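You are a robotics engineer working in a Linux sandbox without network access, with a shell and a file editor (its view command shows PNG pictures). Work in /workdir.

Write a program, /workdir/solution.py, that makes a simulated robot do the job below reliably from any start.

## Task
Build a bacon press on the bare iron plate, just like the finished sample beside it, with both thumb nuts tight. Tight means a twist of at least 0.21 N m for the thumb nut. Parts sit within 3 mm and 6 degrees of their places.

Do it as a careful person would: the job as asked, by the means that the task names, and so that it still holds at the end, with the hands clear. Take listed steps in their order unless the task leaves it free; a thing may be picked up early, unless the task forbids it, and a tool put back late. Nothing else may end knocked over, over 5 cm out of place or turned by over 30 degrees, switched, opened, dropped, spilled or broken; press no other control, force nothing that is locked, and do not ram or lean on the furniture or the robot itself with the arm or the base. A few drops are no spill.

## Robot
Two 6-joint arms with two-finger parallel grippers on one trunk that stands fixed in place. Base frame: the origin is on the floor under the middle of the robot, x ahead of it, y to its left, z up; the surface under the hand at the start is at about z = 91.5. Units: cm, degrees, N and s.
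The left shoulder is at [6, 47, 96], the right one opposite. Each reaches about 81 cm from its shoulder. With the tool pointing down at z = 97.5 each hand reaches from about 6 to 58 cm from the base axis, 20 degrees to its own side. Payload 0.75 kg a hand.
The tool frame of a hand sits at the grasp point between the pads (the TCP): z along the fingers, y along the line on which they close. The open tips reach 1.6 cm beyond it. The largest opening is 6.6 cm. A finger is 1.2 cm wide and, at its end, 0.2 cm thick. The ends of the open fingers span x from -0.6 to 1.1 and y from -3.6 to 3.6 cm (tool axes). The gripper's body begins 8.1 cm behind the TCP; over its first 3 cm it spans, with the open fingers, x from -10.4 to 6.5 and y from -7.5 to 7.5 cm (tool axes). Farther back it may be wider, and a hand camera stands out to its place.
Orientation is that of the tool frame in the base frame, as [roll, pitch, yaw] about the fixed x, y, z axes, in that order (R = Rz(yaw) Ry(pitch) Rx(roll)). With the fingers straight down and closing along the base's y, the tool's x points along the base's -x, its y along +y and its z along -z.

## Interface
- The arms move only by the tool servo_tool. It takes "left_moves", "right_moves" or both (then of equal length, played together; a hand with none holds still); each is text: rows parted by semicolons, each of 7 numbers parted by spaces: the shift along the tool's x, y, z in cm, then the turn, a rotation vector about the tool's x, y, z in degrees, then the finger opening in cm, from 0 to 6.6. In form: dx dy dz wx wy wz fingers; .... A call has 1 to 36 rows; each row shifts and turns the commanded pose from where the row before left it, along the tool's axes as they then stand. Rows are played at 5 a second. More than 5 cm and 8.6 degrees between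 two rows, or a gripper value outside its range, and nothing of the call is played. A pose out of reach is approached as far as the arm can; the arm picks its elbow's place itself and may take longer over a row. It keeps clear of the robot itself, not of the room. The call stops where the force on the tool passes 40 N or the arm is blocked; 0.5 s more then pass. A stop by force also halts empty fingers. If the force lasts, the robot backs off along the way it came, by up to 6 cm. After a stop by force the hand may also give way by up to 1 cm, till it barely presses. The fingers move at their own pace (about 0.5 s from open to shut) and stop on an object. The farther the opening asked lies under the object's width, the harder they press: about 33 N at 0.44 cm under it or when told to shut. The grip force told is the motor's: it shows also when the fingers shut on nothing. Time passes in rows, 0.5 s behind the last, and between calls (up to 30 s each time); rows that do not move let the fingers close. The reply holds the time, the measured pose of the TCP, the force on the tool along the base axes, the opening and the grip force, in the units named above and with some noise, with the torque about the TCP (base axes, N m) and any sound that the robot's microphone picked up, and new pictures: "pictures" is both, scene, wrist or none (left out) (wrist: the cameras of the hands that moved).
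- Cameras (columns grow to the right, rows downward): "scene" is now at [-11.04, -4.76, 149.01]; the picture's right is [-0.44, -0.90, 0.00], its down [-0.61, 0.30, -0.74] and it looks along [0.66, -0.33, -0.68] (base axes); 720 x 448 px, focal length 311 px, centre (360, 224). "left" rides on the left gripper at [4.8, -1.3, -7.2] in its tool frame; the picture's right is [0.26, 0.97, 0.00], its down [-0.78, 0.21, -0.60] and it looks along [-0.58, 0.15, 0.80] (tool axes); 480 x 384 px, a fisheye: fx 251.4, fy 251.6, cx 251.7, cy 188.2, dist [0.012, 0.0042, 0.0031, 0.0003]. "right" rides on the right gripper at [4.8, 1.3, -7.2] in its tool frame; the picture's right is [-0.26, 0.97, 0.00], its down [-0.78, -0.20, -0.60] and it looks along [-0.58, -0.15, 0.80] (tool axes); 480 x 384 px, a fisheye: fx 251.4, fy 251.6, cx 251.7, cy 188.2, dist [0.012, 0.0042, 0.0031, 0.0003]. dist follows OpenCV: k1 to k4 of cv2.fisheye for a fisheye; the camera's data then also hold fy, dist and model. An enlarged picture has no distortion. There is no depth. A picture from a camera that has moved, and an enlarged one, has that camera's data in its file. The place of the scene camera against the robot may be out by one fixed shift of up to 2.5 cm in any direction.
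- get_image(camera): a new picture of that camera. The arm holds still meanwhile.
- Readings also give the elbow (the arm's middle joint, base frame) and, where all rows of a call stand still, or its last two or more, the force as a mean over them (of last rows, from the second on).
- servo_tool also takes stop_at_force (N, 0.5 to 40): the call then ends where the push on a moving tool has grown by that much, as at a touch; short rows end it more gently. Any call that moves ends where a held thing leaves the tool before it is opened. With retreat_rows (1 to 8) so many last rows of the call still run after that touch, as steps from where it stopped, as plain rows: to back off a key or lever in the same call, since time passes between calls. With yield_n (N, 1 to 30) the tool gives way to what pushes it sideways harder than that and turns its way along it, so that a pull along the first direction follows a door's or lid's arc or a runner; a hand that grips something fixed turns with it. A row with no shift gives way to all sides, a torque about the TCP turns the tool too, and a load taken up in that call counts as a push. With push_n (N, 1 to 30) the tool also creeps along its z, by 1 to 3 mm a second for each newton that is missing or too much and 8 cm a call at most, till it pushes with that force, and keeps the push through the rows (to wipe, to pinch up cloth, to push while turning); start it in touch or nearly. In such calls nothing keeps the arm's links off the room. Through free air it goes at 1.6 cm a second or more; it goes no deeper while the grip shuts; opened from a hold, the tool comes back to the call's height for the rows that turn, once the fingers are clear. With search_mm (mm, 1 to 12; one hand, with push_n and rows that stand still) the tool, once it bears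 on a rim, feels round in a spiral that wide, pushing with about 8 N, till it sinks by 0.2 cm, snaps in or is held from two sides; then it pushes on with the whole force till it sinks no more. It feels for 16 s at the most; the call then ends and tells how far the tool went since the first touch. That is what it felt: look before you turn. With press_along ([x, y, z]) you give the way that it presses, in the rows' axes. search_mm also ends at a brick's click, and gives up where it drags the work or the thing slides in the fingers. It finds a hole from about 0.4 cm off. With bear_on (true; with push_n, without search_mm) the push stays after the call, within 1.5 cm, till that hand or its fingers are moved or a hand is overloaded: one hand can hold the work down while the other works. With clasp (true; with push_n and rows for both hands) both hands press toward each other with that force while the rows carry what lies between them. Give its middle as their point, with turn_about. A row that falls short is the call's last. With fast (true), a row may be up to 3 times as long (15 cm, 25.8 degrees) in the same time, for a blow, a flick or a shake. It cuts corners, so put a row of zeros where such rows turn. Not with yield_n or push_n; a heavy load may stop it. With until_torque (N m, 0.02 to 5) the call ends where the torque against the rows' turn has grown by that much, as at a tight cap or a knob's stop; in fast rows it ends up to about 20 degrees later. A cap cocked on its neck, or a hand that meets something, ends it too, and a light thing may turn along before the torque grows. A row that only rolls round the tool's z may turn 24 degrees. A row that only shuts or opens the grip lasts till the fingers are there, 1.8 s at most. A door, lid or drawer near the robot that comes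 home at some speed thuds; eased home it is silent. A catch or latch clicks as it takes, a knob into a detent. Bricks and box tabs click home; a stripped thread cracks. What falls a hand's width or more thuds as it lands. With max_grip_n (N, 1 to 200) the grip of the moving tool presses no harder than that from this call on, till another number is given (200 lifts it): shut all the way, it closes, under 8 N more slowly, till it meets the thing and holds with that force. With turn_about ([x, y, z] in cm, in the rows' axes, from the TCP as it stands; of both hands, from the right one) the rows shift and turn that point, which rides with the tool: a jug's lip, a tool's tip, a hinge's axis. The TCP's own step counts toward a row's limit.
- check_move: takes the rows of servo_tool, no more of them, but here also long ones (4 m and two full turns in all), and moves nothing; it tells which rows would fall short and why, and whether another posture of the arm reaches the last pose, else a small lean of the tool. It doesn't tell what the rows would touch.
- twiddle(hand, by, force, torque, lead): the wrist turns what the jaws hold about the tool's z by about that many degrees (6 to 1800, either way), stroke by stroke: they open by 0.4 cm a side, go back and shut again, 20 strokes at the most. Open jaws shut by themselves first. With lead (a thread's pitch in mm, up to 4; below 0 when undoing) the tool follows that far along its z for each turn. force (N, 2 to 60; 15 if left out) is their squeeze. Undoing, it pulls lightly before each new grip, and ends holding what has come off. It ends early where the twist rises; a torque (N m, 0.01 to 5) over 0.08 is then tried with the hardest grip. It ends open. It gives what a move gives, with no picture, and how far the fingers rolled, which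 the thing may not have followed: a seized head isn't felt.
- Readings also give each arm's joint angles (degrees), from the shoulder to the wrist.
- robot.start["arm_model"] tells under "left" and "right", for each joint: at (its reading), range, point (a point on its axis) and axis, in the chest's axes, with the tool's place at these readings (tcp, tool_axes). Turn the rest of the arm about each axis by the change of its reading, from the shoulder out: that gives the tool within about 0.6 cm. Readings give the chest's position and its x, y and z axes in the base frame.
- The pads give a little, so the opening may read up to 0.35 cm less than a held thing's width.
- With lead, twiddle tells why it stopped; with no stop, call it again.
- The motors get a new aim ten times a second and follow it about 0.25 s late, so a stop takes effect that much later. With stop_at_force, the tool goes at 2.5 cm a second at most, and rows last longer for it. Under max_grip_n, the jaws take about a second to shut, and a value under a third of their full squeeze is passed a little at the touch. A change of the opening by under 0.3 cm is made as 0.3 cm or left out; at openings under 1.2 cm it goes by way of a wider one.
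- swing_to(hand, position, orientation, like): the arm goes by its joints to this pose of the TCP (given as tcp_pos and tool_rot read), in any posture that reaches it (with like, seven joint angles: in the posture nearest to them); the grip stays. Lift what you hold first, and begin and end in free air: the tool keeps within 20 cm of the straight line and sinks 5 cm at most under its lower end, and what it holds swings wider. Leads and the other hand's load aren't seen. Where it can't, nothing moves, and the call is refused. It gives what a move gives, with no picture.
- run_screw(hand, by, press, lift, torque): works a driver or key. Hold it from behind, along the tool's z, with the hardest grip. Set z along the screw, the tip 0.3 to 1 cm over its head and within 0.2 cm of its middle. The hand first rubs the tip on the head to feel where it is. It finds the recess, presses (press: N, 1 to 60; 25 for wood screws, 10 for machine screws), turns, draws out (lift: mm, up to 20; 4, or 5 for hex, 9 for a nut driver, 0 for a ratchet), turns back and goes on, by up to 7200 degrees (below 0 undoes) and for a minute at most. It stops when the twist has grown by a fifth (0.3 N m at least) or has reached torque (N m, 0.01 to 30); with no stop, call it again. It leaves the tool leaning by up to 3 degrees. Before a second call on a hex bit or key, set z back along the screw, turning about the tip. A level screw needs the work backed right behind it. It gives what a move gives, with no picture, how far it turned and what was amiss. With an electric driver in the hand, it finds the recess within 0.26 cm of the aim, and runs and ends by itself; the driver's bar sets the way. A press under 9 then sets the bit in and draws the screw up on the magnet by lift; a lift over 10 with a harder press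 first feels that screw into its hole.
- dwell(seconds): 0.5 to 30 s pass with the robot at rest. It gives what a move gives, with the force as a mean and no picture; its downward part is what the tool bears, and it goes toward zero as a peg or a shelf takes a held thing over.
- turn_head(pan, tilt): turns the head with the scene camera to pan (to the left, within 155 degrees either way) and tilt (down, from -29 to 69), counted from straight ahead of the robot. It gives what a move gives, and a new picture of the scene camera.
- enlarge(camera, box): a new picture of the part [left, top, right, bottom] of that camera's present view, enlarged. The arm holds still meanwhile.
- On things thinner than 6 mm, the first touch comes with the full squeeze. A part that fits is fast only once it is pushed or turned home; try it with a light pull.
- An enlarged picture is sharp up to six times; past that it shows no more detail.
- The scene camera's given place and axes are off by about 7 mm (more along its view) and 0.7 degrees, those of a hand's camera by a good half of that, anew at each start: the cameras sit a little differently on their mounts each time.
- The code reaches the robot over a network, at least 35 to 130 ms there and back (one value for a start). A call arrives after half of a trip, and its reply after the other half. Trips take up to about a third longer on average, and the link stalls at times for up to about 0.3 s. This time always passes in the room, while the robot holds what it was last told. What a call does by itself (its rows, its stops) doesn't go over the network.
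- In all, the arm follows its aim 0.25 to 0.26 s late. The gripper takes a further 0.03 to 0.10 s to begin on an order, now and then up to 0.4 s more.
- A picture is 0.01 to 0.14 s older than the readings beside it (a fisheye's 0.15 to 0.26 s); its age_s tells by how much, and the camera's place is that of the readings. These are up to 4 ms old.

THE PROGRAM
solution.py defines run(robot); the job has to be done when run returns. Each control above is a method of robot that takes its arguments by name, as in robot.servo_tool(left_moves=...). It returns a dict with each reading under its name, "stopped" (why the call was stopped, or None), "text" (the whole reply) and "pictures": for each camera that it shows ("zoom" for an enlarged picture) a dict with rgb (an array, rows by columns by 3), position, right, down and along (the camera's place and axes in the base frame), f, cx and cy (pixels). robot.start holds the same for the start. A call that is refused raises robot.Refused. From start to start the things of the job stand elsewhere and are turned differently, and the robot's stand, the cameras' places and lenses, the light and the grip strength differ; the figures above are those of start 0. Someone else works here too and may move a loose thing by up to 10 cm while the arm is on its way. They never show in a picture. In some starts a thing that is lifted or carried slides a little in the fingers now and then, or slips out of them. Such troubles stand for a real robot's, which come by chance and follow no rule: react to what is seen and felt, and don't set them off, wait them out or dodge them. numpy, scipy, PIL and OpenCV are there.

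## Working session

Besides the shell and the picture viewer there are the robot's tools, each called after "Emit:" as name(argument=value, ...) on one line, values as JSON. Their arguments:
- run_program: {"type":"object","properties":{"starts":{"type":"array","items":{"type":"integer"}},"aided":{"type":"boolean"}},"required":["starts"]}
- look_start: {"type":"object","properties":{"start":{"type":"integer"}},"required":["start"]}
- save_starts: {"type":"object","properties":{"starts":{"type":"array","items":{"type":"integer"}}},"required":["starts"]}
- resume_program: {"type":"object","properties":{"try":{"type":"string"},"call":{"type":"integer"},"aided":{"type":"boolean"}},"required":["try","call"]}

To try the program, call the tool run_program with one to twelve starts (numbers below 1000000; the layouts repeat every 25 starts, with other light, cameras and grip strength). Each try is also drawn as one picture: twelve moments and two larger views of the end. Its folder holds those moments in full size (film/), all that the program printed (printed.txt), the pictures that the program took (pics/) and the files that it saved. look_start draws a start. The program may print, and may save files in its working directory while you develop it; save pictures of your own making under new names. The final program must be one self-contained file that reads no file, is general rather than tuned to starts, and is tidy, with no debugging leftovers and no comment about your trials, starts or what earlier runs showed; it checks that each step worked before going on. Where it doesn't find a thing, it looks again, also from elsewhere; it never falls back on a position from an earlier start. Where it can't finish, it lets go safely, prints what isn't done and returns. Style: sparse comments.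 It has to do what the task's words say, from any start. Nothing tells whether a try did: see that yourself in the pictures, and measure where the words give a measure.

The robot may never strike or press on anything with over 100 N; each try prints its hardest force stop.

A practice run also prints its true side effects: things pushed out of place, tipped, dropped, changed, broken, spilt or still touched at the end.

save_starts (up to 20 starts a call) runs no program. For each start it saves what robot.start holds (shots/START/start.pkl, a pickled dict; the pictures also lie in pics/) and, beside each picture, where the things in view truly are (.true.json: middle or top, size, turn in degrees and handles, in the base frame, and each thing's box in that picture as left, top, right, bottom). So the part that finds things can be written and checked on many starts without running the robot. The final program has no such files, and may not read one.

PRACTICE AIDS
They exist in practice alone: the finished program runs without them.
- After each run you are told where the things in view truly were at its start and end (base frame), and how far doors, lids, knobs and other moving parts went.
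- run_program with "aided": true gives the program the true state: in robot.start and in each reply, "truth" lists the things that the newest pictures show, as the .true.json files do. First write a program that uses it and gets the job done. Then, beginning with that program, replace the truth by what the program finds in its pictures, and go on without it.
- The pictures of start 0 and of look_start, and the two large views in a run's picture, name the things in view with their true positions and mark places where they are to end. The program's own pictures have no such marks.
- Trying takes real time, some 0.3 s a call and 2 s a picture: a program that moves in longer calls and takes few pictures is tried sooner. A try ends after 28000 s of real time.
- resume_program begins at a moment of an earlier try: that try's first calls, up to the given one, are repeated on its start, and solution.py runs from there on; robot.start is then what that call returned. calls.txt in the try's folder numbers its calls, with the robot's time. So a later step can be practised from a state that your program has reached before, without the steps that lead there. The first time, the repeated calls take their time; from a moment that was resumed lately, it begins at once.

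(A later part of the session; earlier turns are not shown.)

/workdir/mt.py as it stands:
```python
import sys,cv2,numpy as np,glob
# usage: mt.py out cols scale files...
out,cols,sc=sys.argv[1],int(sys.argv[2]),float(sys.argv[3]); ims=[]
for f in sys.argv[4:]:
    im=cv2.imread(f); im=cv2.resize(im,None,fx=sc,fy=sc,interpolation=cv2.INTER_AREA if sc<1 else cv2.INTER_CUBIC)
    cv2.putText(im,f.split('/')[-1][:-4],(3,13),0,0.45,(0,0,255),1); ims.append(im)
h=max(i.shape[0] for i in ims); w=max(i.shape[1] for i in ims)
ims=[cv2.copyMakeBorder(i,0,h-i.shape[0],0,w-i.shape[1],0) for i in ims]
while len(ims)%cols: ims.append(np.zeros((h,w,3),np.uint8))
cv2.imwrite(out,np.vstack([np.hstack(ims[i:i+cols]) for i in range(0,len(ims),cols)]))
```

```bash
cd /workdir; grep -v "go r" runs/015_start0/dev.txt | cut -c1-210 | sed -n '1,125p'
```

```text
 368 486.6 survey 0.5s real 724 plate[ 43.5 -25.3] sample[57.8  2.2] grip[ 54.3 -51.9] nut[ 34.  -25.1] nut[34.4 -9.6]
 368 486.6   offsets [ 0.43  0.51 -0.83 -2.51 -0.36 -3.67] [-1.18  0.39 -0.58  3.72 -0.5   0.12] scene [0.03 2.54 2.25] plate true [ 42.7 -24.8  96.9] err [ 0.82 -0.47  0.05] yaw -0.6 tilt 0/0.0
 368 486.6 plan_mount grip[ 54.3 -51.9] -> (0.43,grip[ 54.3 -51.9],(0.15,right,0.39,0.00,-0.00),1.47) 0.0s
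 368 486.6 take grip[ 54.3 -51.9] (0.15,right,0.39,0.00,-0.00)
 370 491.6  see grip OK 0.82 0.85 sd [0.36 0.45 0.23] d [-0.07  0.09 -0.13] [0.1 0.1 0.2] true [ 53.7 -51.2  92.5] err [ 0.52 -0.65 -0.  ] yaw -0.3 tilt 0/0.0
 372 493.3  see grip OK 0.77 0.84 sd [0.08 0.08 0.13] d [ 0.04  0.01 -0.01] [ 0.1 -0.   0.1] true [ 53.7 -51.2  92.5] err [ 0.55 -0.66 -0.  ] yaw -0.3 tilt 0/0.0
 374 496.7  grip 0.0 w 2.68 32.9 moved [-0.02 -0.02 -0.05]
 376 498.0  see grip OK 0.85 0.65 sd [0.15 0.15 0.34] d [-0.05  0.03  0.03] [ 0.4  0.2 -0. ] true [ 53.6 -51.2  95.4] err [ 0.65 -0.68  0.06] yaw -0.3 tilt 0/0.5
 376 498.0 mount grip[ 54.2 -51.9] 0 7.70 1.47
 376 498.0  thread grip[ 54.2 -51.9] 0 1.47
 378 502.4   see grip OK 0.80 0.64 sd [0.09 0.09 0.31] d [-0.01  0.02  0.01] [ 0.6  0.1 -0. ] true [ 39.6 -24.5 104.4] err [ 0.74 -0.3   0.23] yaw -1.0 tilt 0/0.7
 379 502.4   see plate OK 0.79 0.22 sd [0.33 0.41 0.16] d [-0.04 -0.08  0.04] [-0.1  0.1 -0.3] true [ 42.7 -24.8  96.9] err [ 0.84 -0.47  0.05] yaw -0.9 tilt 0/0.0
 381 504.8   see plate OK 0.85 0.24 sd [0.14 0.14 0.15] d [ 0.01 -0.01  0.04] [-0.2  0.1 -0.1] true [ 42.7 -24.8  96.9] err [ 0.8  -0.45  0.05] yaw -0.9 tilt 0/0.0
 383 506.4   see plate FAIL 0.91 0.15 sd [0.1  0.09 0.13] d [0. 0. 0.] [0. 0. 0.] true [ 42.7 -24.8  96.9] err [ 0.8  -0.45  0.05] yaw -0.9 tilt 0/0.0
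 388 513.4   grip 4.4 w 4.4 0.1 moved [ 0.01 -0.05 -0.11]
 390 514.5  see grip OK 0.59 0.78 sd [0.16 0.16 0.21] d [0.08 0.01 0.04] [-0.1  0.7  0.2] true [ 42.7 -24.8 100.1] err [ 0.8  -0.38  0.12] yaw -0.7 tilt 0/0.7
 396 519.6 survey 0.5s real 792 plate[ 43.5 -25.2] sample[57.8  2.2] nut[ 34.  -25.1] nut[34.4 -9.6]
 396 519.6   offsets [ 0.33  0.39 -0.72 -2.39 -0.34 -3.74] [-1.18  0.39 -0.58  3.72 -0.5   0.12] scene [0.03 2.55 2.26] plate true [ 42.7 -24.8  96.9] err [ 0.78 -0.44  0.05] yaw -0.8 tilt 0/0.0
 396 519.6 plan_mount nut[ 34.  -25.1] -> (1.79,nut[ 34.  -25.1],(1.79,right,3.02,0.00,-0.00),0.43) 0.1s
 396 519.6 plan_mount nut[34.4 -9.6] -> (0.00,nut[34.4 -9.6],(0.00,right,0.92,0.00,-0.00),0.43) 0.0s
 396 519.6 take nut[34.4 -9.6] (0.00,right,0.92,0.00,-0.00)
 398 525.6  see nut OK 0.40 1.00 sd [0.39 0.32 0.22] d [ 0.3  -0.15  0.16] [ 0.1 -0.2 -0.1] true [33.8 -9.4 92.2] err [ 0.71 -0.26  0.05] tilt 0/0.0
 400 526.9  see nut OK 0.44 1.00 sd [0.08 0.07 0.16] d [ 0.01 -0.02  0.01] [ 0. -0.  0.] true [33.8 -9.4 92.2] err [ 0.71 -0.28  0.05] tilt 0/0.0
 402 528.4  see nut OK 0.54 1.00 sd [0.07 0.06 0.15] d [ 0.01  0.   -0.  ] [ 0.  0. -0.] true [33.8 -9.4 92.2] err [ 0.72 -0.27  0.05] tilt 0/0.0
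 406 533.0  grip 0.0 w 2.66 33.5 moved [ 0.03 -0.12 -0.02]
 408 534.4  see nut OK 0.67 0.70 sd [0.15 0.15 0.34] d [-0.11  0.03 -0.08] [ 0.1  0.4 -0. ] true [33.8 -9.4 95.2] err [ 0.69 -0.23 -0.02] tilt 1/0.5
 408 534.4 mount nut[34.5 -9.6] -4.75 9.70 0.43
 408 534.4  thread nut[34.5 -9.6] -4.75 0.43
 410 538.6   see nut OK 0.64 0.70 sd [0.11 0.09 0.33] d [-0.03  0.01  0.03] [0.2 0.3 0. ] true [ 43.7 -32.3 104.5] err [ 0.65 -0.41 -0.01] tilt 0/0.6
 411 538.6   see plate OK 0.88 0.42 sd [0.32 0.41 0.17] d [-0.01  0.17 -0.05] [0.1 0.1 0.1] true [ 42.7 -24.8  96.9] err [ 0.69 -0.41  0.05] yaw -0.8 tilt 0/0.0
 413 540.6   see plate OK 0.90 0.39 sd [0.12 0.11 0.13] d [ 0.01  0.01 -0.02] [ 0.1 -0.1 -0. ] true [ 42.7 -24.8  96.9] err [ 0.71 -0.42  0.05] yaw -0.8 tilt 0/0.0
 418 547.0  run_down nut[ 42.9 -29.9]
 419 551.4   roll 169.2 order 170.0 twist 0.03 [ 42.96 -29.95 103.69] w 2.66 [([42.7, -24.8, 96.9], -95.0, 0), ([42.7, -24.8, 100.1], 85.0, 0), ([42.3, -29.5, 102.4], 55.0, 0)]
 420 552.4   grip 4.4 w 4.36 0.1 moved [ 0.14 -0.01 -0.03]
 421 556.0   roll -163.0 order -164.0 twist 0.00 [ 43.11 -29.99 103.52] w 4.36 [([42.7, -24.8, 96.9], -95.0, 0), ([42.7, -24.8, 100.1], 85.0, 0), ([42.3, -29.5, 102.4], 55.0, 0)]
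 423 558.5   grip 0.0 w 2.68 33.2 moved [-0.03 -0.05 -0.01]
 424 566.3   roll 151.6 order 151.5 twist 0.04 [ 42.89 -30.01 103.25] w 2.66 [([42.7, -24.9, 96.9], -95.0, 0), ([42.7, -24.8, 100.1], 85.0, 0), ([42.2, -29.5, 102.3], 102.0, 0)]
 425 567.2   grip 4.4 w 4.36 0.1 moved [-0.02  0.01 -0.02]
 426 570.6   roll -163.1 order -164.0 twist -0.03 [ 42.8  -29.99 103.17] w 4.36 [([42.7, -24.9, 96.9], -95.0, 0), ([42.7, -24.8, 100.1], 85.0, 0), ([42.2, -29.5, 102.3], 102.0, 0)]
 428 572.6   grip 0.0 w 2.75 32.9 moved [-0.04  0.03  0.04]
 429 580.8   roll 150.9 order 151.3 twist 0.05 [ 42.91 -30.03 103.49] w 2.75 [([42.7, -24.9, 96.9], -95.0, 0), ([42.7, -24.8, 100.1], 85.0, 0), ([42.2, -29.5, 102.2], 148.0, 0)]
 430 581.8   grip 4.4 w 4.44 0.0 moved [ 0.02  0.05 -0.  ]
 431 585.2   roll -162.8 order -164.0 twist 0.01 [ 42.9  -29.93 103.54] w 4.44 [([42.7, -24.9, 96.9], -95.0, 0), ([42.7, -24.8, 100.1], 85.0, 0), ([42.2, -29.5, 102.2], 148.0, 0)]
 432 586.1   grip 0.0 w 2.66 32.9 moved [-0.   -0.02  0.01]
 433 594.7   roll 151.6 order 151.8 twist 0.03 [ 42.94 -29.99 103.45] w 2.66 [([42.7, -24.9, 96.9], -95.0, 0), ([42.7, -24.8, 100.1], 85.0, 0), ([42.2, -29.5, 102.1], -167.0, 0)]
 434 595.7   grip 4.4 w 4.36 0.1 moved [ 0.02  0.05 -0.  ]
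 435 599.1   roll -162.9 order -164.0 twist 0.02 [ 42.98 -29.92 103.46] w 4.36 [([42.7, -24.9, 96.9], -95.0, 0), ([42.7, -24.8, 100.1], 85.0, 0), ([42.2, -29.5, 102.1], -167.0, 0)]
 436 600.1   grip 0.0 w 2.75 32.7 moved [-0.   -0.03 -0.  ]
 437 607.9   roll 151.9 order 151.6 twist 0.05 [ 42.96 -29.91 103.39] w 2.75 [([42.7, -24.9, 96.9], -95.0, 0), ([42.7, -24.8, 100.1], 85.0, 0), ([42.2, -29.5, 102.0], -122.0, 0)]
 438 608.9   grip 4.4 w 4.44 0.0 moved [-0.01  0.03 -0.01]
 439 612.2   roll -163.0 order -164.0 twist -0.04 [ 42.93 -29.95 103.4 ] w 4.44 [([42.7, -24.9, 96.9], -95.0, 0), ([42.7, -24.8, 100.1], 85.0, 0), ([42.2, -29.5, 102.0], -122.0, 0)]
 440 613.7   grip 0.0 w 2.66 33.2 moved [-0.    0.01  0.01]
 441 622.0   roll 151.2 order 151.4 twist 0.05 [ 42.93 -29.96 103.32] w 2.66 [([42.7, -24.9, 96.9], -95.0, 0), ([42.7, -24.8, 100.1], 85.0, 0), ([42.2, -29.5, 102.0], -77.0, 0)]
 442 623.0   grip 4.4 w 4.36 0.0 moved [-0.    0.03  0.02]
 443 626.4   roll -163.0 order -164.0 twist 0.02 [ 42.95 -29.91 103.35] w 4.36 [([42.7, -24.9, 96.9], -95.0, 0), ([42.7, -24.8, 100.1], 85.0, 0), ([42.2, -29.5, 102.0], -77.0, 0)]
 444 627.9   grip 0.0 w 2.75 32.5 moved [ 0.01 -0.02 -0.  ]
 445 635.7   roll 151.3 order 151.3 twist -0.00 [ 42.94 -29.92 103.27] w 2.75 [([42.7, -24.9, 96.9], -95.0, 0), ([42.7, -24.8, 100.1], 85.0, 0), ([42.2, -29.5, 101.9], -31.0, 0)]
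 446 636.7   grip 4.4 w 4.44 0.0 moved [ 0.01 -0.02  0.01]
 447 640.0   roll -162.8 order -164.0 twist 0.03 [ 42.96 -29.89 103.31] w 4.44 [([42.7, -24.9, 96.9], -95.0, 0), ([42.7, -24.8, 100.1], 85.0, 0), ([42.2, -29.5, 101.9], -32.0, 0)]
 448 641.0   grip 0.0 w 2.66 32.8 moved [ 0.01 -0.03  0.01]
 449 646.1   STOPPED stopped in row 14 (right hand): the torque grew by the amount asked; the commanded pose is now the measured one
 449 646.1   roll -51.1 order -51.1 twist -0.18 [ 42.95 -29.95 103.29] w 2.66 [([42.7, -24.9, 96.9], -95.0, 0), ([42.7, -24.8, 100.1], 85.0, 0), ([42.2, -29.5, 101.8], -144.0, 0)]
 450 646.9   roll -50.3 order -49.1 twist 0.18 [ 42.96 -29.94 103.29] w 2.66 [([42.7, -24.9, 96.9], -95.0, 0), ([42.7, -24.8, 100.1], 85.0, 0), ([42.2, -29.5, 101.8], -144.0, 0)]
 451 647.6   roll -48.3 order -47.1 twist 0.20 [ 42.96 -29.94 103.29] w 2.66 [([42.7, -24.9, 96.9], -95.0, 0), ([42.7, -24.8, 100.1], 85.0, 0), ([42.2, -29.5, 101.8], -146.0, 0)]
 452 648.4   roll -46.4 order -45.1 twist 0.23 [ 42.96 -29.94 103.29] w 2.66 [([42.7, -24.9, 96.9], -95.0, 0), ([42.7, -24.8, 100.1], 85.0, 0), ([42.2, -29.5, 101.8], -148.0, 0)]
 453 649.2   roll -44.5 order -43.1 twist 0.22 [ 42.96 -29.94 103.29] w 2.66 [([42.7, -24.9, 96.9], -95.0, 0), ([42.7, -24.8, 100.1], 85.0, 0), ([42.2, -29.5, 101.8], -150.0, 0)]
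 454 650.0   roll -42.8 order -41.1 twist 0.25 [ 42.96 -29.94 103.29] w 2.66 [([42.7, -24.9, 96.9], -95.0, 0), ([42.7, -24.8, 100.1], 85.0, 0), ([42.2, -29.5, 101.8], -152.0, 0)]
 455 650.8   roll -40.7 order -39.1 twist 0.25 [ 42.95 -29.94 103.29] w 2.66 [([42.7, -24.9, 96.9], -95.0, 0), ([42.7, -24.8, 100.1], 85.0, 0), ([42.2, -29.5, 101.8], -154.0, 0)]
 456 651.5   roll -38.6 order -37.1 twist 0.25 [ 42.95 -29.94 103.29] w 2.66 [([42.7, -24.9, 96.9], -95.0, 0), ([42.7, -24.8, 100.1], 85.0, 0), ([42.2, -29.5, 101.8], -156.0, 0)]
 457 652.3   roll -36.5 order -35.1 twist 0.24 [ 42.95 -29.93 103.29] w 2.66 [([42.7, -24.9, 96.9], -95.0, 0), ([42.7, -24.8, 100.1], 85.0, 0), ([42.2, -29.5, 101.8], -158.0, 0)]
 458 653.1   roll -34.9 order -33.1 twist 0.27 [ 42.95 -29.93 103.29] w 2.66 [([42.7, -24.9, 96.9], -95.0, 0), ([42.7, -24.8, 100.1], 85.0, 0), ([42.2, -29.5, 101.8], -160.0, 0)]
 459 653.9   roll -33.0 order -31.1 twist 0.32 [ 42.95 -29.93 103.29] w 2.66 [([42.7, -24.9, 96.9], -95.0, 0), ([42.7, -24.8, 100.1], 85.0, 0), ([42.2, -29.5, 101.8], -161.0, 0)]
 460 654.8   roll -31.1 order -29.1 twist 0.31 [ 42.95 -29.94 103.29] w 2.66 [([42.7, -24.9, 96.9], -95.0, 0), ([42.7, -24.8, 100.1], 85.0, 0), ([42.2, -29.5, 101.8], -163.0, 0)]
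 461 655.6   roll -28.7 order -27.1 twist 0.35 [ 42.95 -29.93 103.28] w 2.66 [([42.7, -24.9, 96.9], -95.0, 0), ([42.7, -24.8, 100.1], 85.0, 0), ([42.2, -29.5, 101.8], -166.0, 0)]
 462 656.4   roll -27.2 order -25.1 twist 0.38 [ 42.95 -29.93 103.29] w 2.66 [([42.7, -24.9, 96.9], -95.0, 0), ([42.7, -24.8, 100.1], 85.0, 0), ([42.2, -29.5, 101.8], -167.0, 0)]
 463 657.1   roll -25.4 order -23.1 twist 0.40 [ 42.95 -29.94 103.28] w 2.66 [([42.7, -24.9, 96.9], -95.0, 0), ([42.7, -24.8, 100.1], 85.0, 0), ([42.2, -29.5, 101.8], -169.0, 0)]
 464 657.9   roll -23.4 order -21.1 twist 0.40 [ 42.95 -29.93 103.29] w 2.66 [([42.7, -24.9, 96.9], -95.0, 0), ([42.7, -24.8, 100.1], 85.0, 0), ([42.2, -29.5, 101.8], -171.0, 0)]
 465 658.7   roll -21.6 order -19.1 twist 0.45 [ 42.97 -29.93 103.28] w 2.66 [([42.7, -24.9, 96.9], -95.0, 0), ([42.7, -24.8, 100.1], 85.0, 0), ([42.2, -29.5, 101.8], -172.0, 0)]
 466 659.5   roll -19.6 order -17.1 twist 0.44 [ 42.94 -29.94 103.29] w 2.66 [([42.7, -24.9, 96.9], -95.0, 0), ([42.7, -24.8, 100.1], 85.0, 0), ([42.2, -29.5, 101.8], -173.0, 0)]
 467 660.3   roll -17.5 order -15.1 twist 0.47 [ 42.94 -29.95 103.28] w 2.66 [([42.7, -24.9, 96.9], -95.0, 0), ([42.7, -24.8, 100.1], 85.0, 0), ([42.2, -29.5, 101.8], -175.0, 0)]
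 468 661.0   roll -15.8 order -13.1 twist 0.49 [ 42.94 -29.94 103.28] w 2.66 [([42.7, -24.9, 96.9], -95.0, 0), ([42.7, -24.8, 100.1], 85.0, 0), ([42.2, -29.5, 101.8], -177.0, 0)]
 469 661.8   roll -14.0 order -11.1 twist 0.51 [ 42.94 -29.95 103.28] w 2.68 [([42.7, -24.9, 96.9], -95.0, 0), ([42.7, -24.8, 100.1], 85.0, 0), ([42.2, -29.5, 101.8], -178.0, 0)]
 470 663.4   dwell 0.3840183595923822
 471 664.2   roll -13.1 order -11.6 twist 0.24 [ 42.93 -29.96 103.28] w 2.68 [([42.7, -24.9, 96.9], -95.0, 0), ([42.7, -24.8, 100.1], 85.0, 0), ([42.2, -29.5, 101.8], -179.0, 0)]
 472 665.0   roll -13.0 order -12.1 twist 0.11 [ 42.93 -29.96 103.28] w 2.68 [([42.7, -24.9, 96.9], -95.0, 0), ([42.7, -24.8, 100.1], 85.0, 0), ([42.2, -29.5, 101.8], -179.0, 0)]
 473 665.8   roll -13.0 order -12.6 twist -0.03 [ 42.94 -29.96 103.27] w 2.68 [([42.7, -24.9, 96.9], -95.0, 0), ([42.7, -24.8, 100.1], 85.0, 0), ([42.2, -29.5, 101.8], -179.0, 0)]
 474 666.5   roll -13.1 order -13.1 twist -0.12 [ 42.94 -29.96 103.27] w 2.68 [([42.7, -24.9, 96.9], -95.0, 0), ([42.7, -24.8, 100.1], 85.0, 0), ([42.2, -29.5, 101.8], -179.0, 0)]
 475 667.5   grip 4.4 w 4.38 0.0 moved [ 0.   -0.02  0.  ]
 481 671.7 survey 0.4s real 1220 plate[ 43.5 -25.2] sample[57.8  2.2] nut[ 34. -25.]
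 481 671.7   offsets [ 0.51  0.56 -0.77 -2.43 -0.42 -3.68] [-1.17  0.39 -0.59  3.72 -0.49  0.12] scene [0.01 2.56 2.27] plate true [ 42.7 -24.9  96.9] err [ 0.75 -0.33  0.05] yaw -1.0 tilt 0/0.0
 481 671.7 plan_mount nut[ 34. -25.] -> (2.03,nut[ 34. -25.],(2.03,right,3.02,0.00,-0.00),0.61) 0.1s
 481 671.7 take nut[ 34. -25.] (2.03,right,3.02,0.00,-0.00)
 483 679.6  see nut OK 0.51 1.00 sd [0.37 0.33 0.18] d [ 0.22 -0.03  0.05] [ 0.  -0.1 -0. ] true [ 33.6 -24.9  92.2] err [ 0.57 -0.17  0.05] tilt 0/0.0
 485 681.3  see nut OK 0.53 1.00 sd [0.09 0.07 0.15] d [0.   0.04 0.04] [-0.  -0.1  0. ] true [ 33.6 -24.9  92.2] err [ 0.56 -0.15  0.05] tilt 0/0.0
 487 684.0  grip 0.0 w 2.73 33.4 moved [ 0.   -0.02 -0.04]
 489 685.4  see nut OK 0.59 0.71 sd [0.15 0.14 0.34] d [-0.18 -0.01 -0.04] [-0.6  0.2 -0. ] true [ 33.6 -24.8  95.3] err [ 0.51 -0.07 -0.08] tilt 0/0.5
 489 685.4 mount nut[ 34.1 -24.9] 4.75 9.70 0.61
 489 685.4  thread nut[ 34.1 -24.9] 4.75 0.61
 491 691.8   see nut OK 0.63 0.71 sd [0.11 0.09 0.33] d [-0.04  0.03  0.04] [0.4 0.1 0.1] true [ 44.8 -22.3 104.6] err [ 0.7  -0.38 -0.12] tilt 1/0.4
 492 691.8   see plate OK 0.89 0.30 sd [0.33 0.4  0.19] d [-0.02  0.22 -0.11] [ 0.2  0.1 -0. ] true [ 42.7 -24.9  96.9] err [ 0.64 -0.32  0.05] yaw -1.0 tilt 0/0.0
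 494 693.6   see plate OK 0.93 0.18 sd [0.11 0.1  0.15] d [ 0.01 -0.   -0.01] [ 0.  0. -0.] true [ 42.7 -24.9  96.9] err [ 0.64 -0.32  0.05] yaw -1.1 tilt 0/0.0
 503 703.3   see nut OK 0.64 0.71 sd [0.11 0.09 0.33] d [-0.02  0.01  0.03] [0.2 0.2 0. ] true [ 45.1 -22.6 104.2] err [ 0.64 -0.4   0.12] tilt 0/0.5
 504 703.3   see plate OK 0.87 0.30 sd [0.1  0.1  0.14] d [ 0.02  0.   -0.02] [0. 0. 0.] true [ 42.7 -24.9  96.9] err [ 0.64 -0.31  0.05] yaw -1.1 tilt 0/0.0
 506 705.3   see plate FAIL 0.93 0.16 sd [0.08 0.08 0.12] d [0. 0. 0.] [0. 0. 0.] true [ 42.7 -24.9  96.9] err [ 0.64 -0.31  0.05] yaw -1.1 tilt 0/0.0
 512 712.4   see nut OK 0.62 0.72 sd [0.1  0.09 0.33] d [-0.01  0.    0.03] [0.1 0.1 0. ] true [ 44.8 -22.4 104.4] err [ 0.72 -0.41  0.15] tilt 1/0.1
 513 712.4   see plate OK 0.89 0.30 sd [0.1  0.1  0.14] d [-0.01 -0.01 -0.02] [0. 0. 0.] true [ 42.7 -24.9  96.9] err [ 0.64 -0.32  0.05] yaw -1.0 tilt 0/0.0
 515 714.2   see plate FAIL 0.93 0.17 sd [0.08 0.08 0.12] d [0. 0. 0.] [0. 0. 0.] true [ 42.7 -24.9  96.9] err [ 0.64 -0.32  0.05] yaw -1.0 tilt 0/0.0
 522 722.8  run_down nut[ 43.8 -20.5]
 523 727.2   roll 169.2 order 170.0 twist 0.04 [ 43.85 -20.67 103.94] w 2.73 [([42.8, -24.7, 96.9], -96.0, 0), ([42.9, -24.6, 100.1], 84.0, 0), ([42.3, -29.4, 101.8], -179.0, 0), ([43.3, -20.0, 102.4], -33.0, 0
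 524 728.1   grip 4.4 w 4.42 0.1 moved [ 0.22  0.33 -0.62]
 525 731.7   roll -163.1 order -164.0 twist 0.00 [ 44.09 -20.23 103.14] w 4.42 [([42.8, -24.7, 96.9], -96.0, 0), ([42.9, -24.6, 100.1], 84.0, 0), ([42.3, -29.4, 101.8], -179.0, 0), ([43.3, -20.0, 102.4], -33.0,
 528 735.1   grip 0.0 w 2.73 32.9 moved [ 0.01 -0.02  0.03]
 529 744.9   roll 151.7 order 152.1 twist 0.06 [ 43.8  -20.56 103.48] w 2.73 [([42.7, -24.7, 96.9], -96.0, 0), ([42.8, -24.6, 100.1], 84.0, 0), ([42.2, -29.4, 101.8], -179.0, 0), ([43.1, -20.0, 102.3], 13.0, 0)
 530 745.9   grip 4.4 w 4.42 0.0 moved [ 0.11 -0.04  0.07]
 531 749.3   roll -162.7 order -164.0 twist 0.01 [ 43.89 -20.55 103.64] w 4.42 [([42.7, -24.7, 96.9], -96.0, 0), ([42.8, -24.6, 100.1], 84.0, 0), ([42.2, -29.4, 101.8], -179.0, 0), ([43.1, -20.0, 102.3], 13.0, 
 534 752.2   grip 0.0 w 2.71 33.2 moved [-0.02  0.04  0.01]
 535 760.4   roll 153.1 order 152.9 twist 0.02 [ 43.63 -20.6  103.49] w 2.68 [([42.6, -24.7, 96.9], -95.0, 0), ([42.6, -24.6, 100.1], 85.0, 0), ([42.1, -29.4, 101.8], -178.0, 0), ([43.0, -20.0, 102.2], 57.0, 0)
 536 761.4   grip 4.4 w 4.4 0.0 moved [0.1  0.07 0.07]
 537 764.8   roll -162.7 order -164.0 twist 0.03 [ 43.71 -20.46 103.63] w 4.4 [([42.6, -24.7, 96.9], -95.0, 0), ([42.6, -24.6, 100.1], 85.0, 0), ([42.1, -29.4, 101.8], -178.0, 0), ([43.0, -20.0, 102.2], 57.0, 0
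 539 767.2   grip 0.0 w 2.73 33.0 moved [ 0.    0.03 -0.01]
 540 775.0   roll 152.2 order 152.2 twist 0.06 [ 43.71 -20.37 103.37] w 2.73 [([42.5, -24.7, 96.9], -95.0, 0), ([42.6, -24.7, 100.1], 85.0, 0), ([42.1, -29.4, 101.8], -178.0, 0), ([42.9, -20.0, 102.1], 102.0, 0
 541 776.0   grip 4.4 w 4.42 0.0 moved [ 0.03 -0.09  0.02]
 542 779.4   roll -162.9 order -164.0 twist 0.01 [ 43.79 -20.58 103.41] w 4.42 [([42.5, -24.7, 96.9], -95.0, 0), ([42.6, -24.7, 100.1], 85.0, 0), ([42.1, -29.4, 101.8], -178.0, 0), ([42.9, -20.0, 102.1], 102.0,
 543 780.4   grip 0.0 w 2.68 32.8 moved [-0.04  0.09  0.02]
 544 790.6   roll 151.8 order 151.6 twist 0.05 [ 43.71 -20.46 103.36] w 2.66 [([42.6, -24.8, 96.9], -95.0, 0), ([42.6, -24.7, 100.1], 85.0, 0), ([42.1, -29.5, 101.8], -178.0, 0), ([43.0, -20.1, 102.0], 147.0, 0
```

View /workdir/runs/015_start0/film.png

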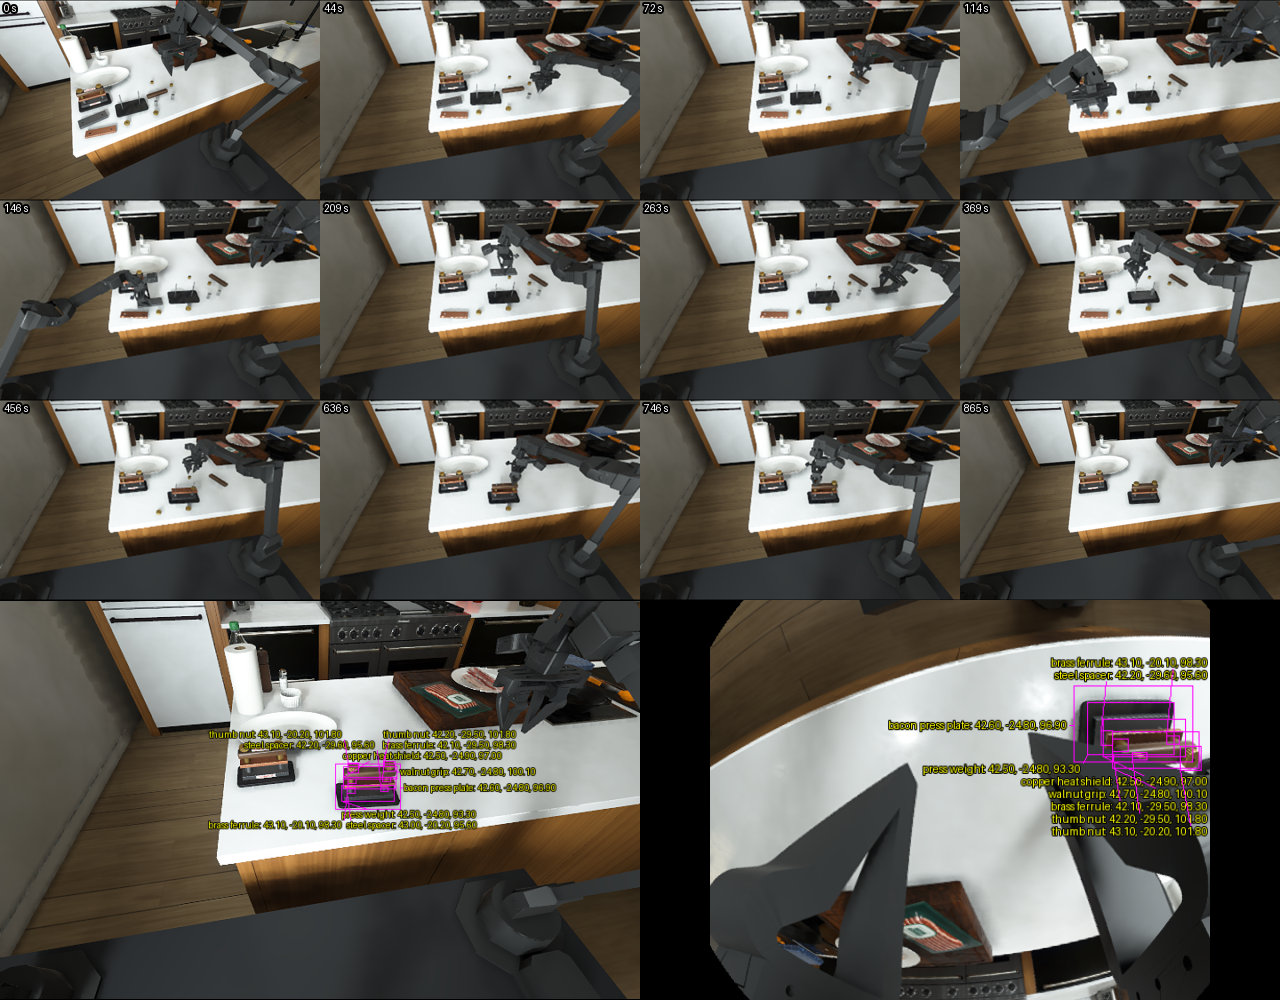

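```bash
cd /workdir && awk '$1>=409 && $1<=419' runs/015_start0/dev.txt | cut -c1-190; echo; awk '$1>=487 && $1<=528' runs/015_start0/dev.txt | cut -c1-190; echo;  awk '$1>=555' runs/015_start0/dev.txt | cut -c1-82; python mt.py pics/m.png 3 1 runs/015_start0/s0489_nut.jpg runs/015_start0/s0491_nut.jpg runs/015_start0/s0492_plate.jpg runs/015_start0/s0494_plate.jpg runs/015_start0/s0483_nut.jpg runs/015_start0/s0398_nut.jpg
```

```text
 409 538.6   go r 14 [ 44.46 -32.71 105.81] miss [ 0.1  -0.05  0.  ] [-0.3  0.2 -0.2  0.3  0.1 -0.6] F [16.  6.  4.] w 2.66
 410 538.6   see nut OK 0.64 0.70 sd [0.11 0.09 0.33] d [-0.03  0.01  0.03] [0.2 0.3 0. ] true [ 43.7 -32.3 104.5] err [ 0.65 -0.41 -0.01] tilt 0/0.6
 411 538.6   see plate OK 0.88 0.42 sd [0.32 0.41 0.17] d [-0.01  0.17 -0.05] [0.1 0.1 0.1] true [ 42.7 -24.8  96.9] err [ 0.69 -0.41  0.05] yaw -0.8 tilt 0/0.0
 412 540.6   go r 3 [ 43.04 -29.9  105.79] miss [-0.    0.01  0.  ] [ 0.  -0.1  0.2  0.  -0.2 -0.2] F [14.  5.  4.] w 2.66
 413 540.6   see plate OK 0.90 0.39 sd [0.12 0.11 0.13] d [ 0.01  0.01 -0.02] [ 0.1 -0.1 -0. ] true [ 42.7 -24.8  96.9] err [ 0.71 -0.42  0.05] yaw -0.8 tilt 0/0.0
 414 542.1   go r 2 [ 43.04 -29.9  105.59] miss [-0.01  0.01  0.31] [-0.  -0.2 -0.3  0.1  0.2  0.2] F [14.  6.  5.] w 2.66
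 415 543.3   go r 2 [ 43.06 -29.99 104.99] miss [ 0.01 -0.06  0.11] [-0.1  0.  -0.2  0.   0.3  0.2] F [13.  6.  6.] w 2.66
 416 544.3   go r 1 [ 43.05 -29.95 104.72] miss [ 0.   -0.03 -0.16] [-0.  -0.1  0.4 -0.  -0.4  0. ] F [14.  6.  4.] w 2.66
 417 545.8   go r 4 [ 43.06 -29.89 103.91] miss [-0.    0.03  0.13] [ 0.  -0.2 -0.   0.  -0.1 -0.5] F [4. 0. 6.] w 2.66
 418 547.0  go r 2 [ 43.07 -29.89 103.79] miss [0.01 0.03 0.3 ] [ 0.1 -0.1 -0.5 -0.2  0.4  0.1] F [ 6.  2. 14.] w 2.66
 418 547.0  run_down nut[ 42.9 -29.9]
 419 551.4   roll 169.2 order 170.0 twist 0.03 [ 42.96 -29.95 103.69] w 2.66 [([42.7, -24.8, 96.9], -95.0, 0), ([42.7, -24.8, 100.1], 85.0, 0), ([42.3, -29.5, 102.4], 55.0, 0)]

 487 684.0  grip 0.0 w 2.73 33.4 moved [ 0.   -0.02 -0.04]
 488 685.4  go r 3 [ 33.98 -25.    96.71] miss [-0.04 -0.06  0.  ] [ 0.  -0.   0.  -0.1  0.1  0.2] F [ 0.  1. -9.] w 2.73
 489 685.4  see nut OK 0.59 0.71 sd [0.15 0.14 0.34] d [-0.18 -0.01 -0.04] [-0.6  0.2 -0. ] true [ 33.6 -24.8  95.3] err [ 0.51 -0.07 -0.08] tilt 0/0.5
 489 685.4 mount nut[ 34.1 -24.9] 4.75 9.70 0.61
 489 685.4  thread nut[ 34.1 -24.9] 4.75 0.61
 490 691.8   go r 26 [ 45.76 -22.53 105.97] miss [-0.17  0.26  0.01] [ 0.4  0.  -0.  -0.1  0.1 -0. ] F [18. 12.  7.] w 2.73
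 491 691.8   see nut OK 0.63 0.71 sd [0.11 0.09 0.33] d [-0.04  0.03  0.04] [0.4 0.1 0.1] true [ 44.8 -22.3 104.6] err [ 0.7  -0.38 -0.12] tilt 1/0.4
 492 691.8   see plate OK 0.89 0.30 sd [0.33 0.4  0.19] d [-0.02  0.22 -0.11] [ 0.2  0.1 -0. ] true [ 42.7 -24.9  96.9] err [ 0.64 -0.32  0.05] yaw -1.0 tilt 0/0.0
 493 693.6   go r 2 [ 44.   -20.09 105.92] miss [-0.14  0.23 -0.  ] [ 0.4  0.2 -0.3 -0.1  0.3  0.5] F [17. 11.  5.] w 2.73
 494 693.6   see plate OK 0.93 0.18 sd [0.11 0.1  0.15] d [ 0.01 -0.   -0.01] [ 0.  0. -0.] true [ 42.7 -24.9  96.9] err [ 0.64 -0.32  0.05] yaw -1.1 tilt 0/0.0
 495 695.1   go r 2 [ 44.05 -20.19 105.43] miss [-0.09  0.13  0.  ] [ 0.2  0.1 -0.1 -0.1  0.1  0.4] F [18. 13.  7.] w 2.73
 496 696.2   go r 2 [ 44.11 -20.23 105.06] miss [-0.04  0.08  0.04] [ 0.1 -0.1  0.1 -0.  -0.2  0.2] F [16. 12.  6.] w 2.73
 497 697.2   go r 1 [ 44.11 -20.25 105.06] miss [-0.03  0.06  0.03] [ 0.1 -0.  -0.  -0.  -0.   0.2] F [16. 12.  6.] w 2.73
 498 698.2   go r 1 [ 44.11 -20.38 104.96] miss [-0.03 -0.06 -0.06] [-0.  -0.2  0.4 -0.  -0.3  0.1] F [13. 10.  4.] w 2.73
 499 699.2   go r 1 [ 44.09 -20.19 105.1 ] miss [-0.04  0.13  0.08] [ 0.2  0.  -0.2 -0.   0.  -0.1] F [-1. -1. -6.] w 2.73
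 500 701.0   go r 5 [ 44.16 -20.43 104.49] miss [ 0.01 -0.11  0.57] [-0.1 -0.5 -0.2  0.   0.1  0.3] F [15. 10.  8.] w 2.73
 501 702.0   go r 1 [ 44.15 -20.42 105.82] miss [ 0.   -0.11 -0.1 ] [-0.1 -0.   0.2 -0.1 -0.  -0.1] F [-16. -11. -10.] w 2.73
 502 703.3   go r 2 [ 46.02 -22.88 105.76] miss [ 0.15 -0.11 -0.16] [-0.3  0.3 -0.2  0.1  0.1 -0.2] F [-16.  -9.  -9.] w 2.73
 503 703.3   see nut OK 0.64 0.71 sd [0.11 0.09 0.33] d [-0.02  0.01  0.03] [0.2 0.2 0. ] true [ 45.1 -22.6 104.2] err [ 0.64 -0.4   0.12] tilt 0/0.5
 504 703.3   see plate OK 0.87 0.30 sd [0.1  0.1  0.14] d [ 0.02  0.   -0.02] [0. 0. 0.] true [ 42.7 -24.9  96.9] err [ 0.64 -0.31  0.05] yaw -1.1 tilt 0/0.0
 505 705.3   go r 3 [ 44.27 -20.17 105.95] miss [0.11 0.14 0.06] [ 0.   0.3 -0.6  0.1  0.1  0.1] F [16. 10.  5.] w 2.73
 506 705.3   see plate FAIL 0.93 0.16 sd [0.08 0.08 0.12] d [0. 0. 0.] [0. 0. 0.] true [ 42.7 -24.9  96.9] err [ 0.64 -0.31  0.05] yaw -1.1 tilt 0/0.0
 507 706.7   go r 2 [ 44.13 -20.33 105.5 ] miss [-0.03 -0.02  0.11] [-0.  -0.2  0.1  0.1 -0.1 -0. ] F [16. 11.  5.] w 2.73
 508 707.9   go r 2 [ 44.18 -20.28 104.91] miss [ 0.02  0.03 -0.08] [ 0.  -0.   0.2 -0.  -0.2  0. ] F [18. 12.  6.] w 2.73
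 509 709.7   go r 5 [ 44.13 -20.42 104.32] miss [-0.03 -0.11  0.43] [-0.  -0.4 -0.3 -0.1  0.3  0.3] F [15.  9.  6.] w 2.73
 510 710.9   go r 2 [ 44.03 -20.18 105.89] miss [-0.13  0.13 -0.01] [ 0.3 -0.2  0.3 -0.2 -0.3 -0.1] F [-15. -11.  -8.] w 2.73
 511 712.4   go r 3 [ 45.78 -22.66 105.98] miss [-0.1   0.1   0.09] [ 0.1 -0.1  0.   0.1 -0.   0. ] F [-10.  -6.  -4.] w 2.73
 512 712.4   see nut OK 0.62 0.72 sd [0.1  0.09 0.33] d [-0.01  0.    0.03] [0.1 0.1 0. ] true [ 44.8 -22.4 104.4] err [ 0.72 -0.41  0.15] tilt 1/0.1
 513 712.4   see plate OK 0.89 0.30 sd [0.1  0.1  0.14] d [-0.01 -0.01 -0.02] [0. 0. 0.] true [ 42.7 -24.9  96.9] err [ 0.64 -0.32  0.05] yaw -1.0 tilt 0/0.0
 514 714.2   go r 2 [ 44.23 -20.31 106.04] miss [ 0.06 -0.01  0.17] [-0.   0.1 -0.4 -0.1  0.3  0.4] F [17. 10.  5.] w 2.73
 515 714.2   see plate FAIL 0.93 0.17 sd [0.08 0.08 0.12] d [0. 0. 0.] [0. 0. 0.] true [ 42.7 -24.9  96.9] err [ 0.64 -0.32  0.05] yaw -1.0 tilt 0/0.0
 516 715.6   go r 2 [ 44.16 -20.36 105.51] miss [-0.01 -0.05  0.14] [-0.  -0.2  0.1 -0.  -0.  -0. ] F [18. 12.  6.] w 2.73
 517 716.8   go r 2 [ 44.08 -20.32 104.91] miss [-0.09 -0.01 -0.05] [ 0.  -0.1  0.3  0.1 -0.1  0.1] F [17. 13.  6.] w 2.73
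 518 717.8   go r 1 [ 44.25 -20.32 105.22] miss [ 0.08 -0.    0.25] [-0.1 -0.2 -0.2  0.1 -0.1 -0.2] F [-2. -0. -7.] w 2.73
 519 718.8   go r 1 [ 44.24 -20.34 105.17] miss [ 0.08 -0.02  0.2 ] [-0.1  0.  -0.4  0.   0.2  0.1] F [14. 10.  6.] w 2.73
 520 719.8   go r 1 [ 44.14 -20.4  104.93] miss [-0.02 -0.08 -0.03] [-0.1  0.   0.1  0.   0.1 -0.1] F [16. 12.  7.] w 2.73
 521 721.6   go r 5 [ 44.11 -20.4  104.01] miss [-0.06 -0.1   0.14] [ 0.  -0.3  0.2 -0.1  0.  -0.1] F [ 8.  4. 18.] w 2.73
 522 722.8  go r 2 [ 44.11 -20.4  104.01] miss [-0.06 -0.1   0.44] [ 0.  -0.3 -0.3 -0.1  0.5  0.1] F [ 5.  3. 19.] w 2.73
 522 722.8  run_down nut[ 43.8 -20.5]
 523 727.2   roll 169.2 order 170.0 twist 0.04 [ 43.85 -20.67 103.94] w 2.73 [([42.8, -24.7, 96.9], -96.0, 0), ([42.9, -24.6, 100.1], 84.0, 0), ([42.3, -29.4, 101.8], -179.0, 0), ([43.3, -20
 524 728.1   grip 4.4 w 4.42 0.1 moved [ 0.22  0.33 -0.62]
 525 731.7   roll -163.1 order -164.0 twist 0.00 [ 44.09 -20.23 103.14] w 4.42 [([42.8, -24.7, 96.9], -96.0, 0), ([42.9, -24.6, 100.1], 84.0, 0), ([42.3, -29.4, 101.8], -179.0, 0), ([43.3, -
 526 732.9   go r 2 [ 43.9  -20.37 102.89] miss [ 0.15  0.16 -0.51] [ 0.   0.5  0.2  0.1 -0.6  0.3] F [9. 8. 3.] w 4.42
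 527 734.1   go r 2 [ 43.87 -20.45 103.52] miss [0.11 0.08 0.12] [ 0.   0.  -0.2 -0.1 -0.2  0.4] F [-5. -2. -7.] w 4.42
 528 735.1   grip 0.0 w 2.73 32.9 moved [ 0.01 -0.02  0.03]

 555 825.0   grip 0.0 w 2.75 33.0 moved [-0.01  0.03  0.02]
 556 830.1   STOPPED stopped in row 14 (right hand): the torque grew by the amount
 556 830.1   roll -49.6 order -49.6 twist -0.17 [ 43.75 -20.6  103.45] w 2.73 [([4
 557 830.9   roll -49.4 order -47.6 twist 0.17 [ 43.74 -20.6  103.45] w 2.73 [([42
 558 831.7   roll -47.4 order -45.6 twist 0.19 [ 43.75 -20.6  103.45] w 2.73 [([42
 559 832.5   roll -45.3 order -43.6 twist 0.14 [ 43.75 -20.6  103.45] w 2.73 [([42
 560 833.2   roll -43.6 order -41.6 twist 0.18 [ 43.74 -20.6  103.45] w 2.73 [([42
 561 834.0   roll -41.3 order -39.6 twist 0.25 [ 43.74 -20.6  103.44] w 2.73 [([42
 562 834.8   roll -39.5 order -37.6 twist 0.24 [ 43.74 -20.6  103.45] w 2.73 [([42
 563 835.6   roll -37.5 order -35.6 twist 0.26 [ 43.74 -20.6  103.44] w 2.73 [([42
 564 836.4   roll -35.5 order -33.6 twist 0.24 [ 43.74 -20.6  103.44] w 2.73 [([42
 565 837.1   roll -33.3 order -31.6 twist 0.24 [ 43.75 -20.56 103.44] w 2.73 [([42
 566 837.9   roll -31.7 order -29.6 twist 0.17 [ 43.75 -20.56 103.44] w 2.73 [([42
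 567 838.9   roll -28.8 order -27.6 twist 0.06 [ 43.72 -20.62 103.45] w 2.68 [([42
 568 839.7   roll -27.3 order -25.6 twist 0.23 [ 43.72 -20.63 103.45] w 2.68 [([42
 569 840.5   roll -25.7 order -23.6 twist 0.28 [ 43.72 -20.63 103.44] w 2.66 [([42
 570 841.3   roll -23.7 order -21.6 twist 0.27 [ 43.72 -20.63 103.44] w 2.66 [([42
 571 842.0   roll -21.8 order -19.6 twist 0.32 [ 43.72 -20.63 103.44] w 2.66 [([42
 572 842.8   roll -19.9 order -17.6 twist 0.34 [ 43.72 -20.63 103.44] w 2.66 [([42
 573 843.6   roll -17.9 order -15.6 twist 0.37 [ 43.72 -20.63 103.44] w 2.66 [([42
 574 844.4   roll -16.2 order -13.6 twist 0.39 [ 43.72 -20.63 103.44] w 2.66 [([42
 575 845.2   roll -14.0 order -11.6 twist 0.37 [ 43.73 -20.62 103.44] w 2.66 [([42
 576 846.0   roll -12.2 order -9.6 twist 0.45 [ 43.73 -20.62 103.45] w 2.66 [([42.
 577 846.7   roll -10.2 order -7.6 twist 0.45 [ 43.73 -20.62 103.44] w 2.66 [([42.
 578 847.5   roll -8.2 order -5.6 twist 0.43 [ 43.73 -20.62 103.44] w 2.66 [([42.6
 579 848.3   roll -6.3 order -3.6 twist 0.45 [ 43.73 -20.62 103.45] w 2.66 [([42.6
 580 849.1   roll -4.8 order -1.6 twist 0.47 [ 43.73 -20.62 103.44] w 2.66 [([42.6
 581 849.9   roll -2.4 order 0.4 twist 0.48 [ 43.73 -20.62 103.44] w 2.68 [([42.6,
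 582 850.7   roll -0.7 order 2.4 twist 0.54 [ 43.73 -20.62 103.43] w 2.68 [([42.6,
 583 851.5   roll 1.3 order 4.4 twist 0.54 [ 43.72 -20.62 103.44] w 2.68 [([42.6, 
 584 852.2   roll 3.2 order 6.4 twist 0.54 [ 43.73 -20.63 103.43] w 2.68 [([42.6, 
 585 853.0   roll 5.3 order 8.4 twist 0.57 [ 43.71 -20.63 103.43] w 2.71 [([42.6, 
 586 853.9   roll 7.4 order 10.4 twist 0.58 [ 43.69 -20.64 103.43] w 2.71 [([42.6,
 587 855.5   dwell 0.3484739533544221
 588 856.2   roll 8.4 order 9.9 twist 0.24 [ 43.67 -20.64 103.44] w 2.71 [([42.6, 
 589 857.0   roll 8.4 order 9.4 twist 0.12 [ 43.67 -20.65 103.44] w 2.71 [([42.6, 
 590 857.8   roll 8.4 order 8.9 twist 0.04 [ 43.67 -20.65 103.44] w 2.71 [([42.6, 
 591 858.6   roll 8.3 order 8.4 twist -0.03 [ 43.67 -20.65 103.44] w 2.71 [([42.6,
 592 859.6   grip 4.4 w 4.4 0.0 moved [-0.  0.  0.]
 593 861.0   go r 3 [ 43.62 -20.67 107.36] miss [-0.05 -0.02 -0.09] [-0.   0.1 -0.
 594 864.6 go r 13 [ 30.16 -47.44 119.09] miss [ 0.17 -0.43  0.1 ] [-1.8  0.4 -0.5
 594 864.6 end real 1703
```

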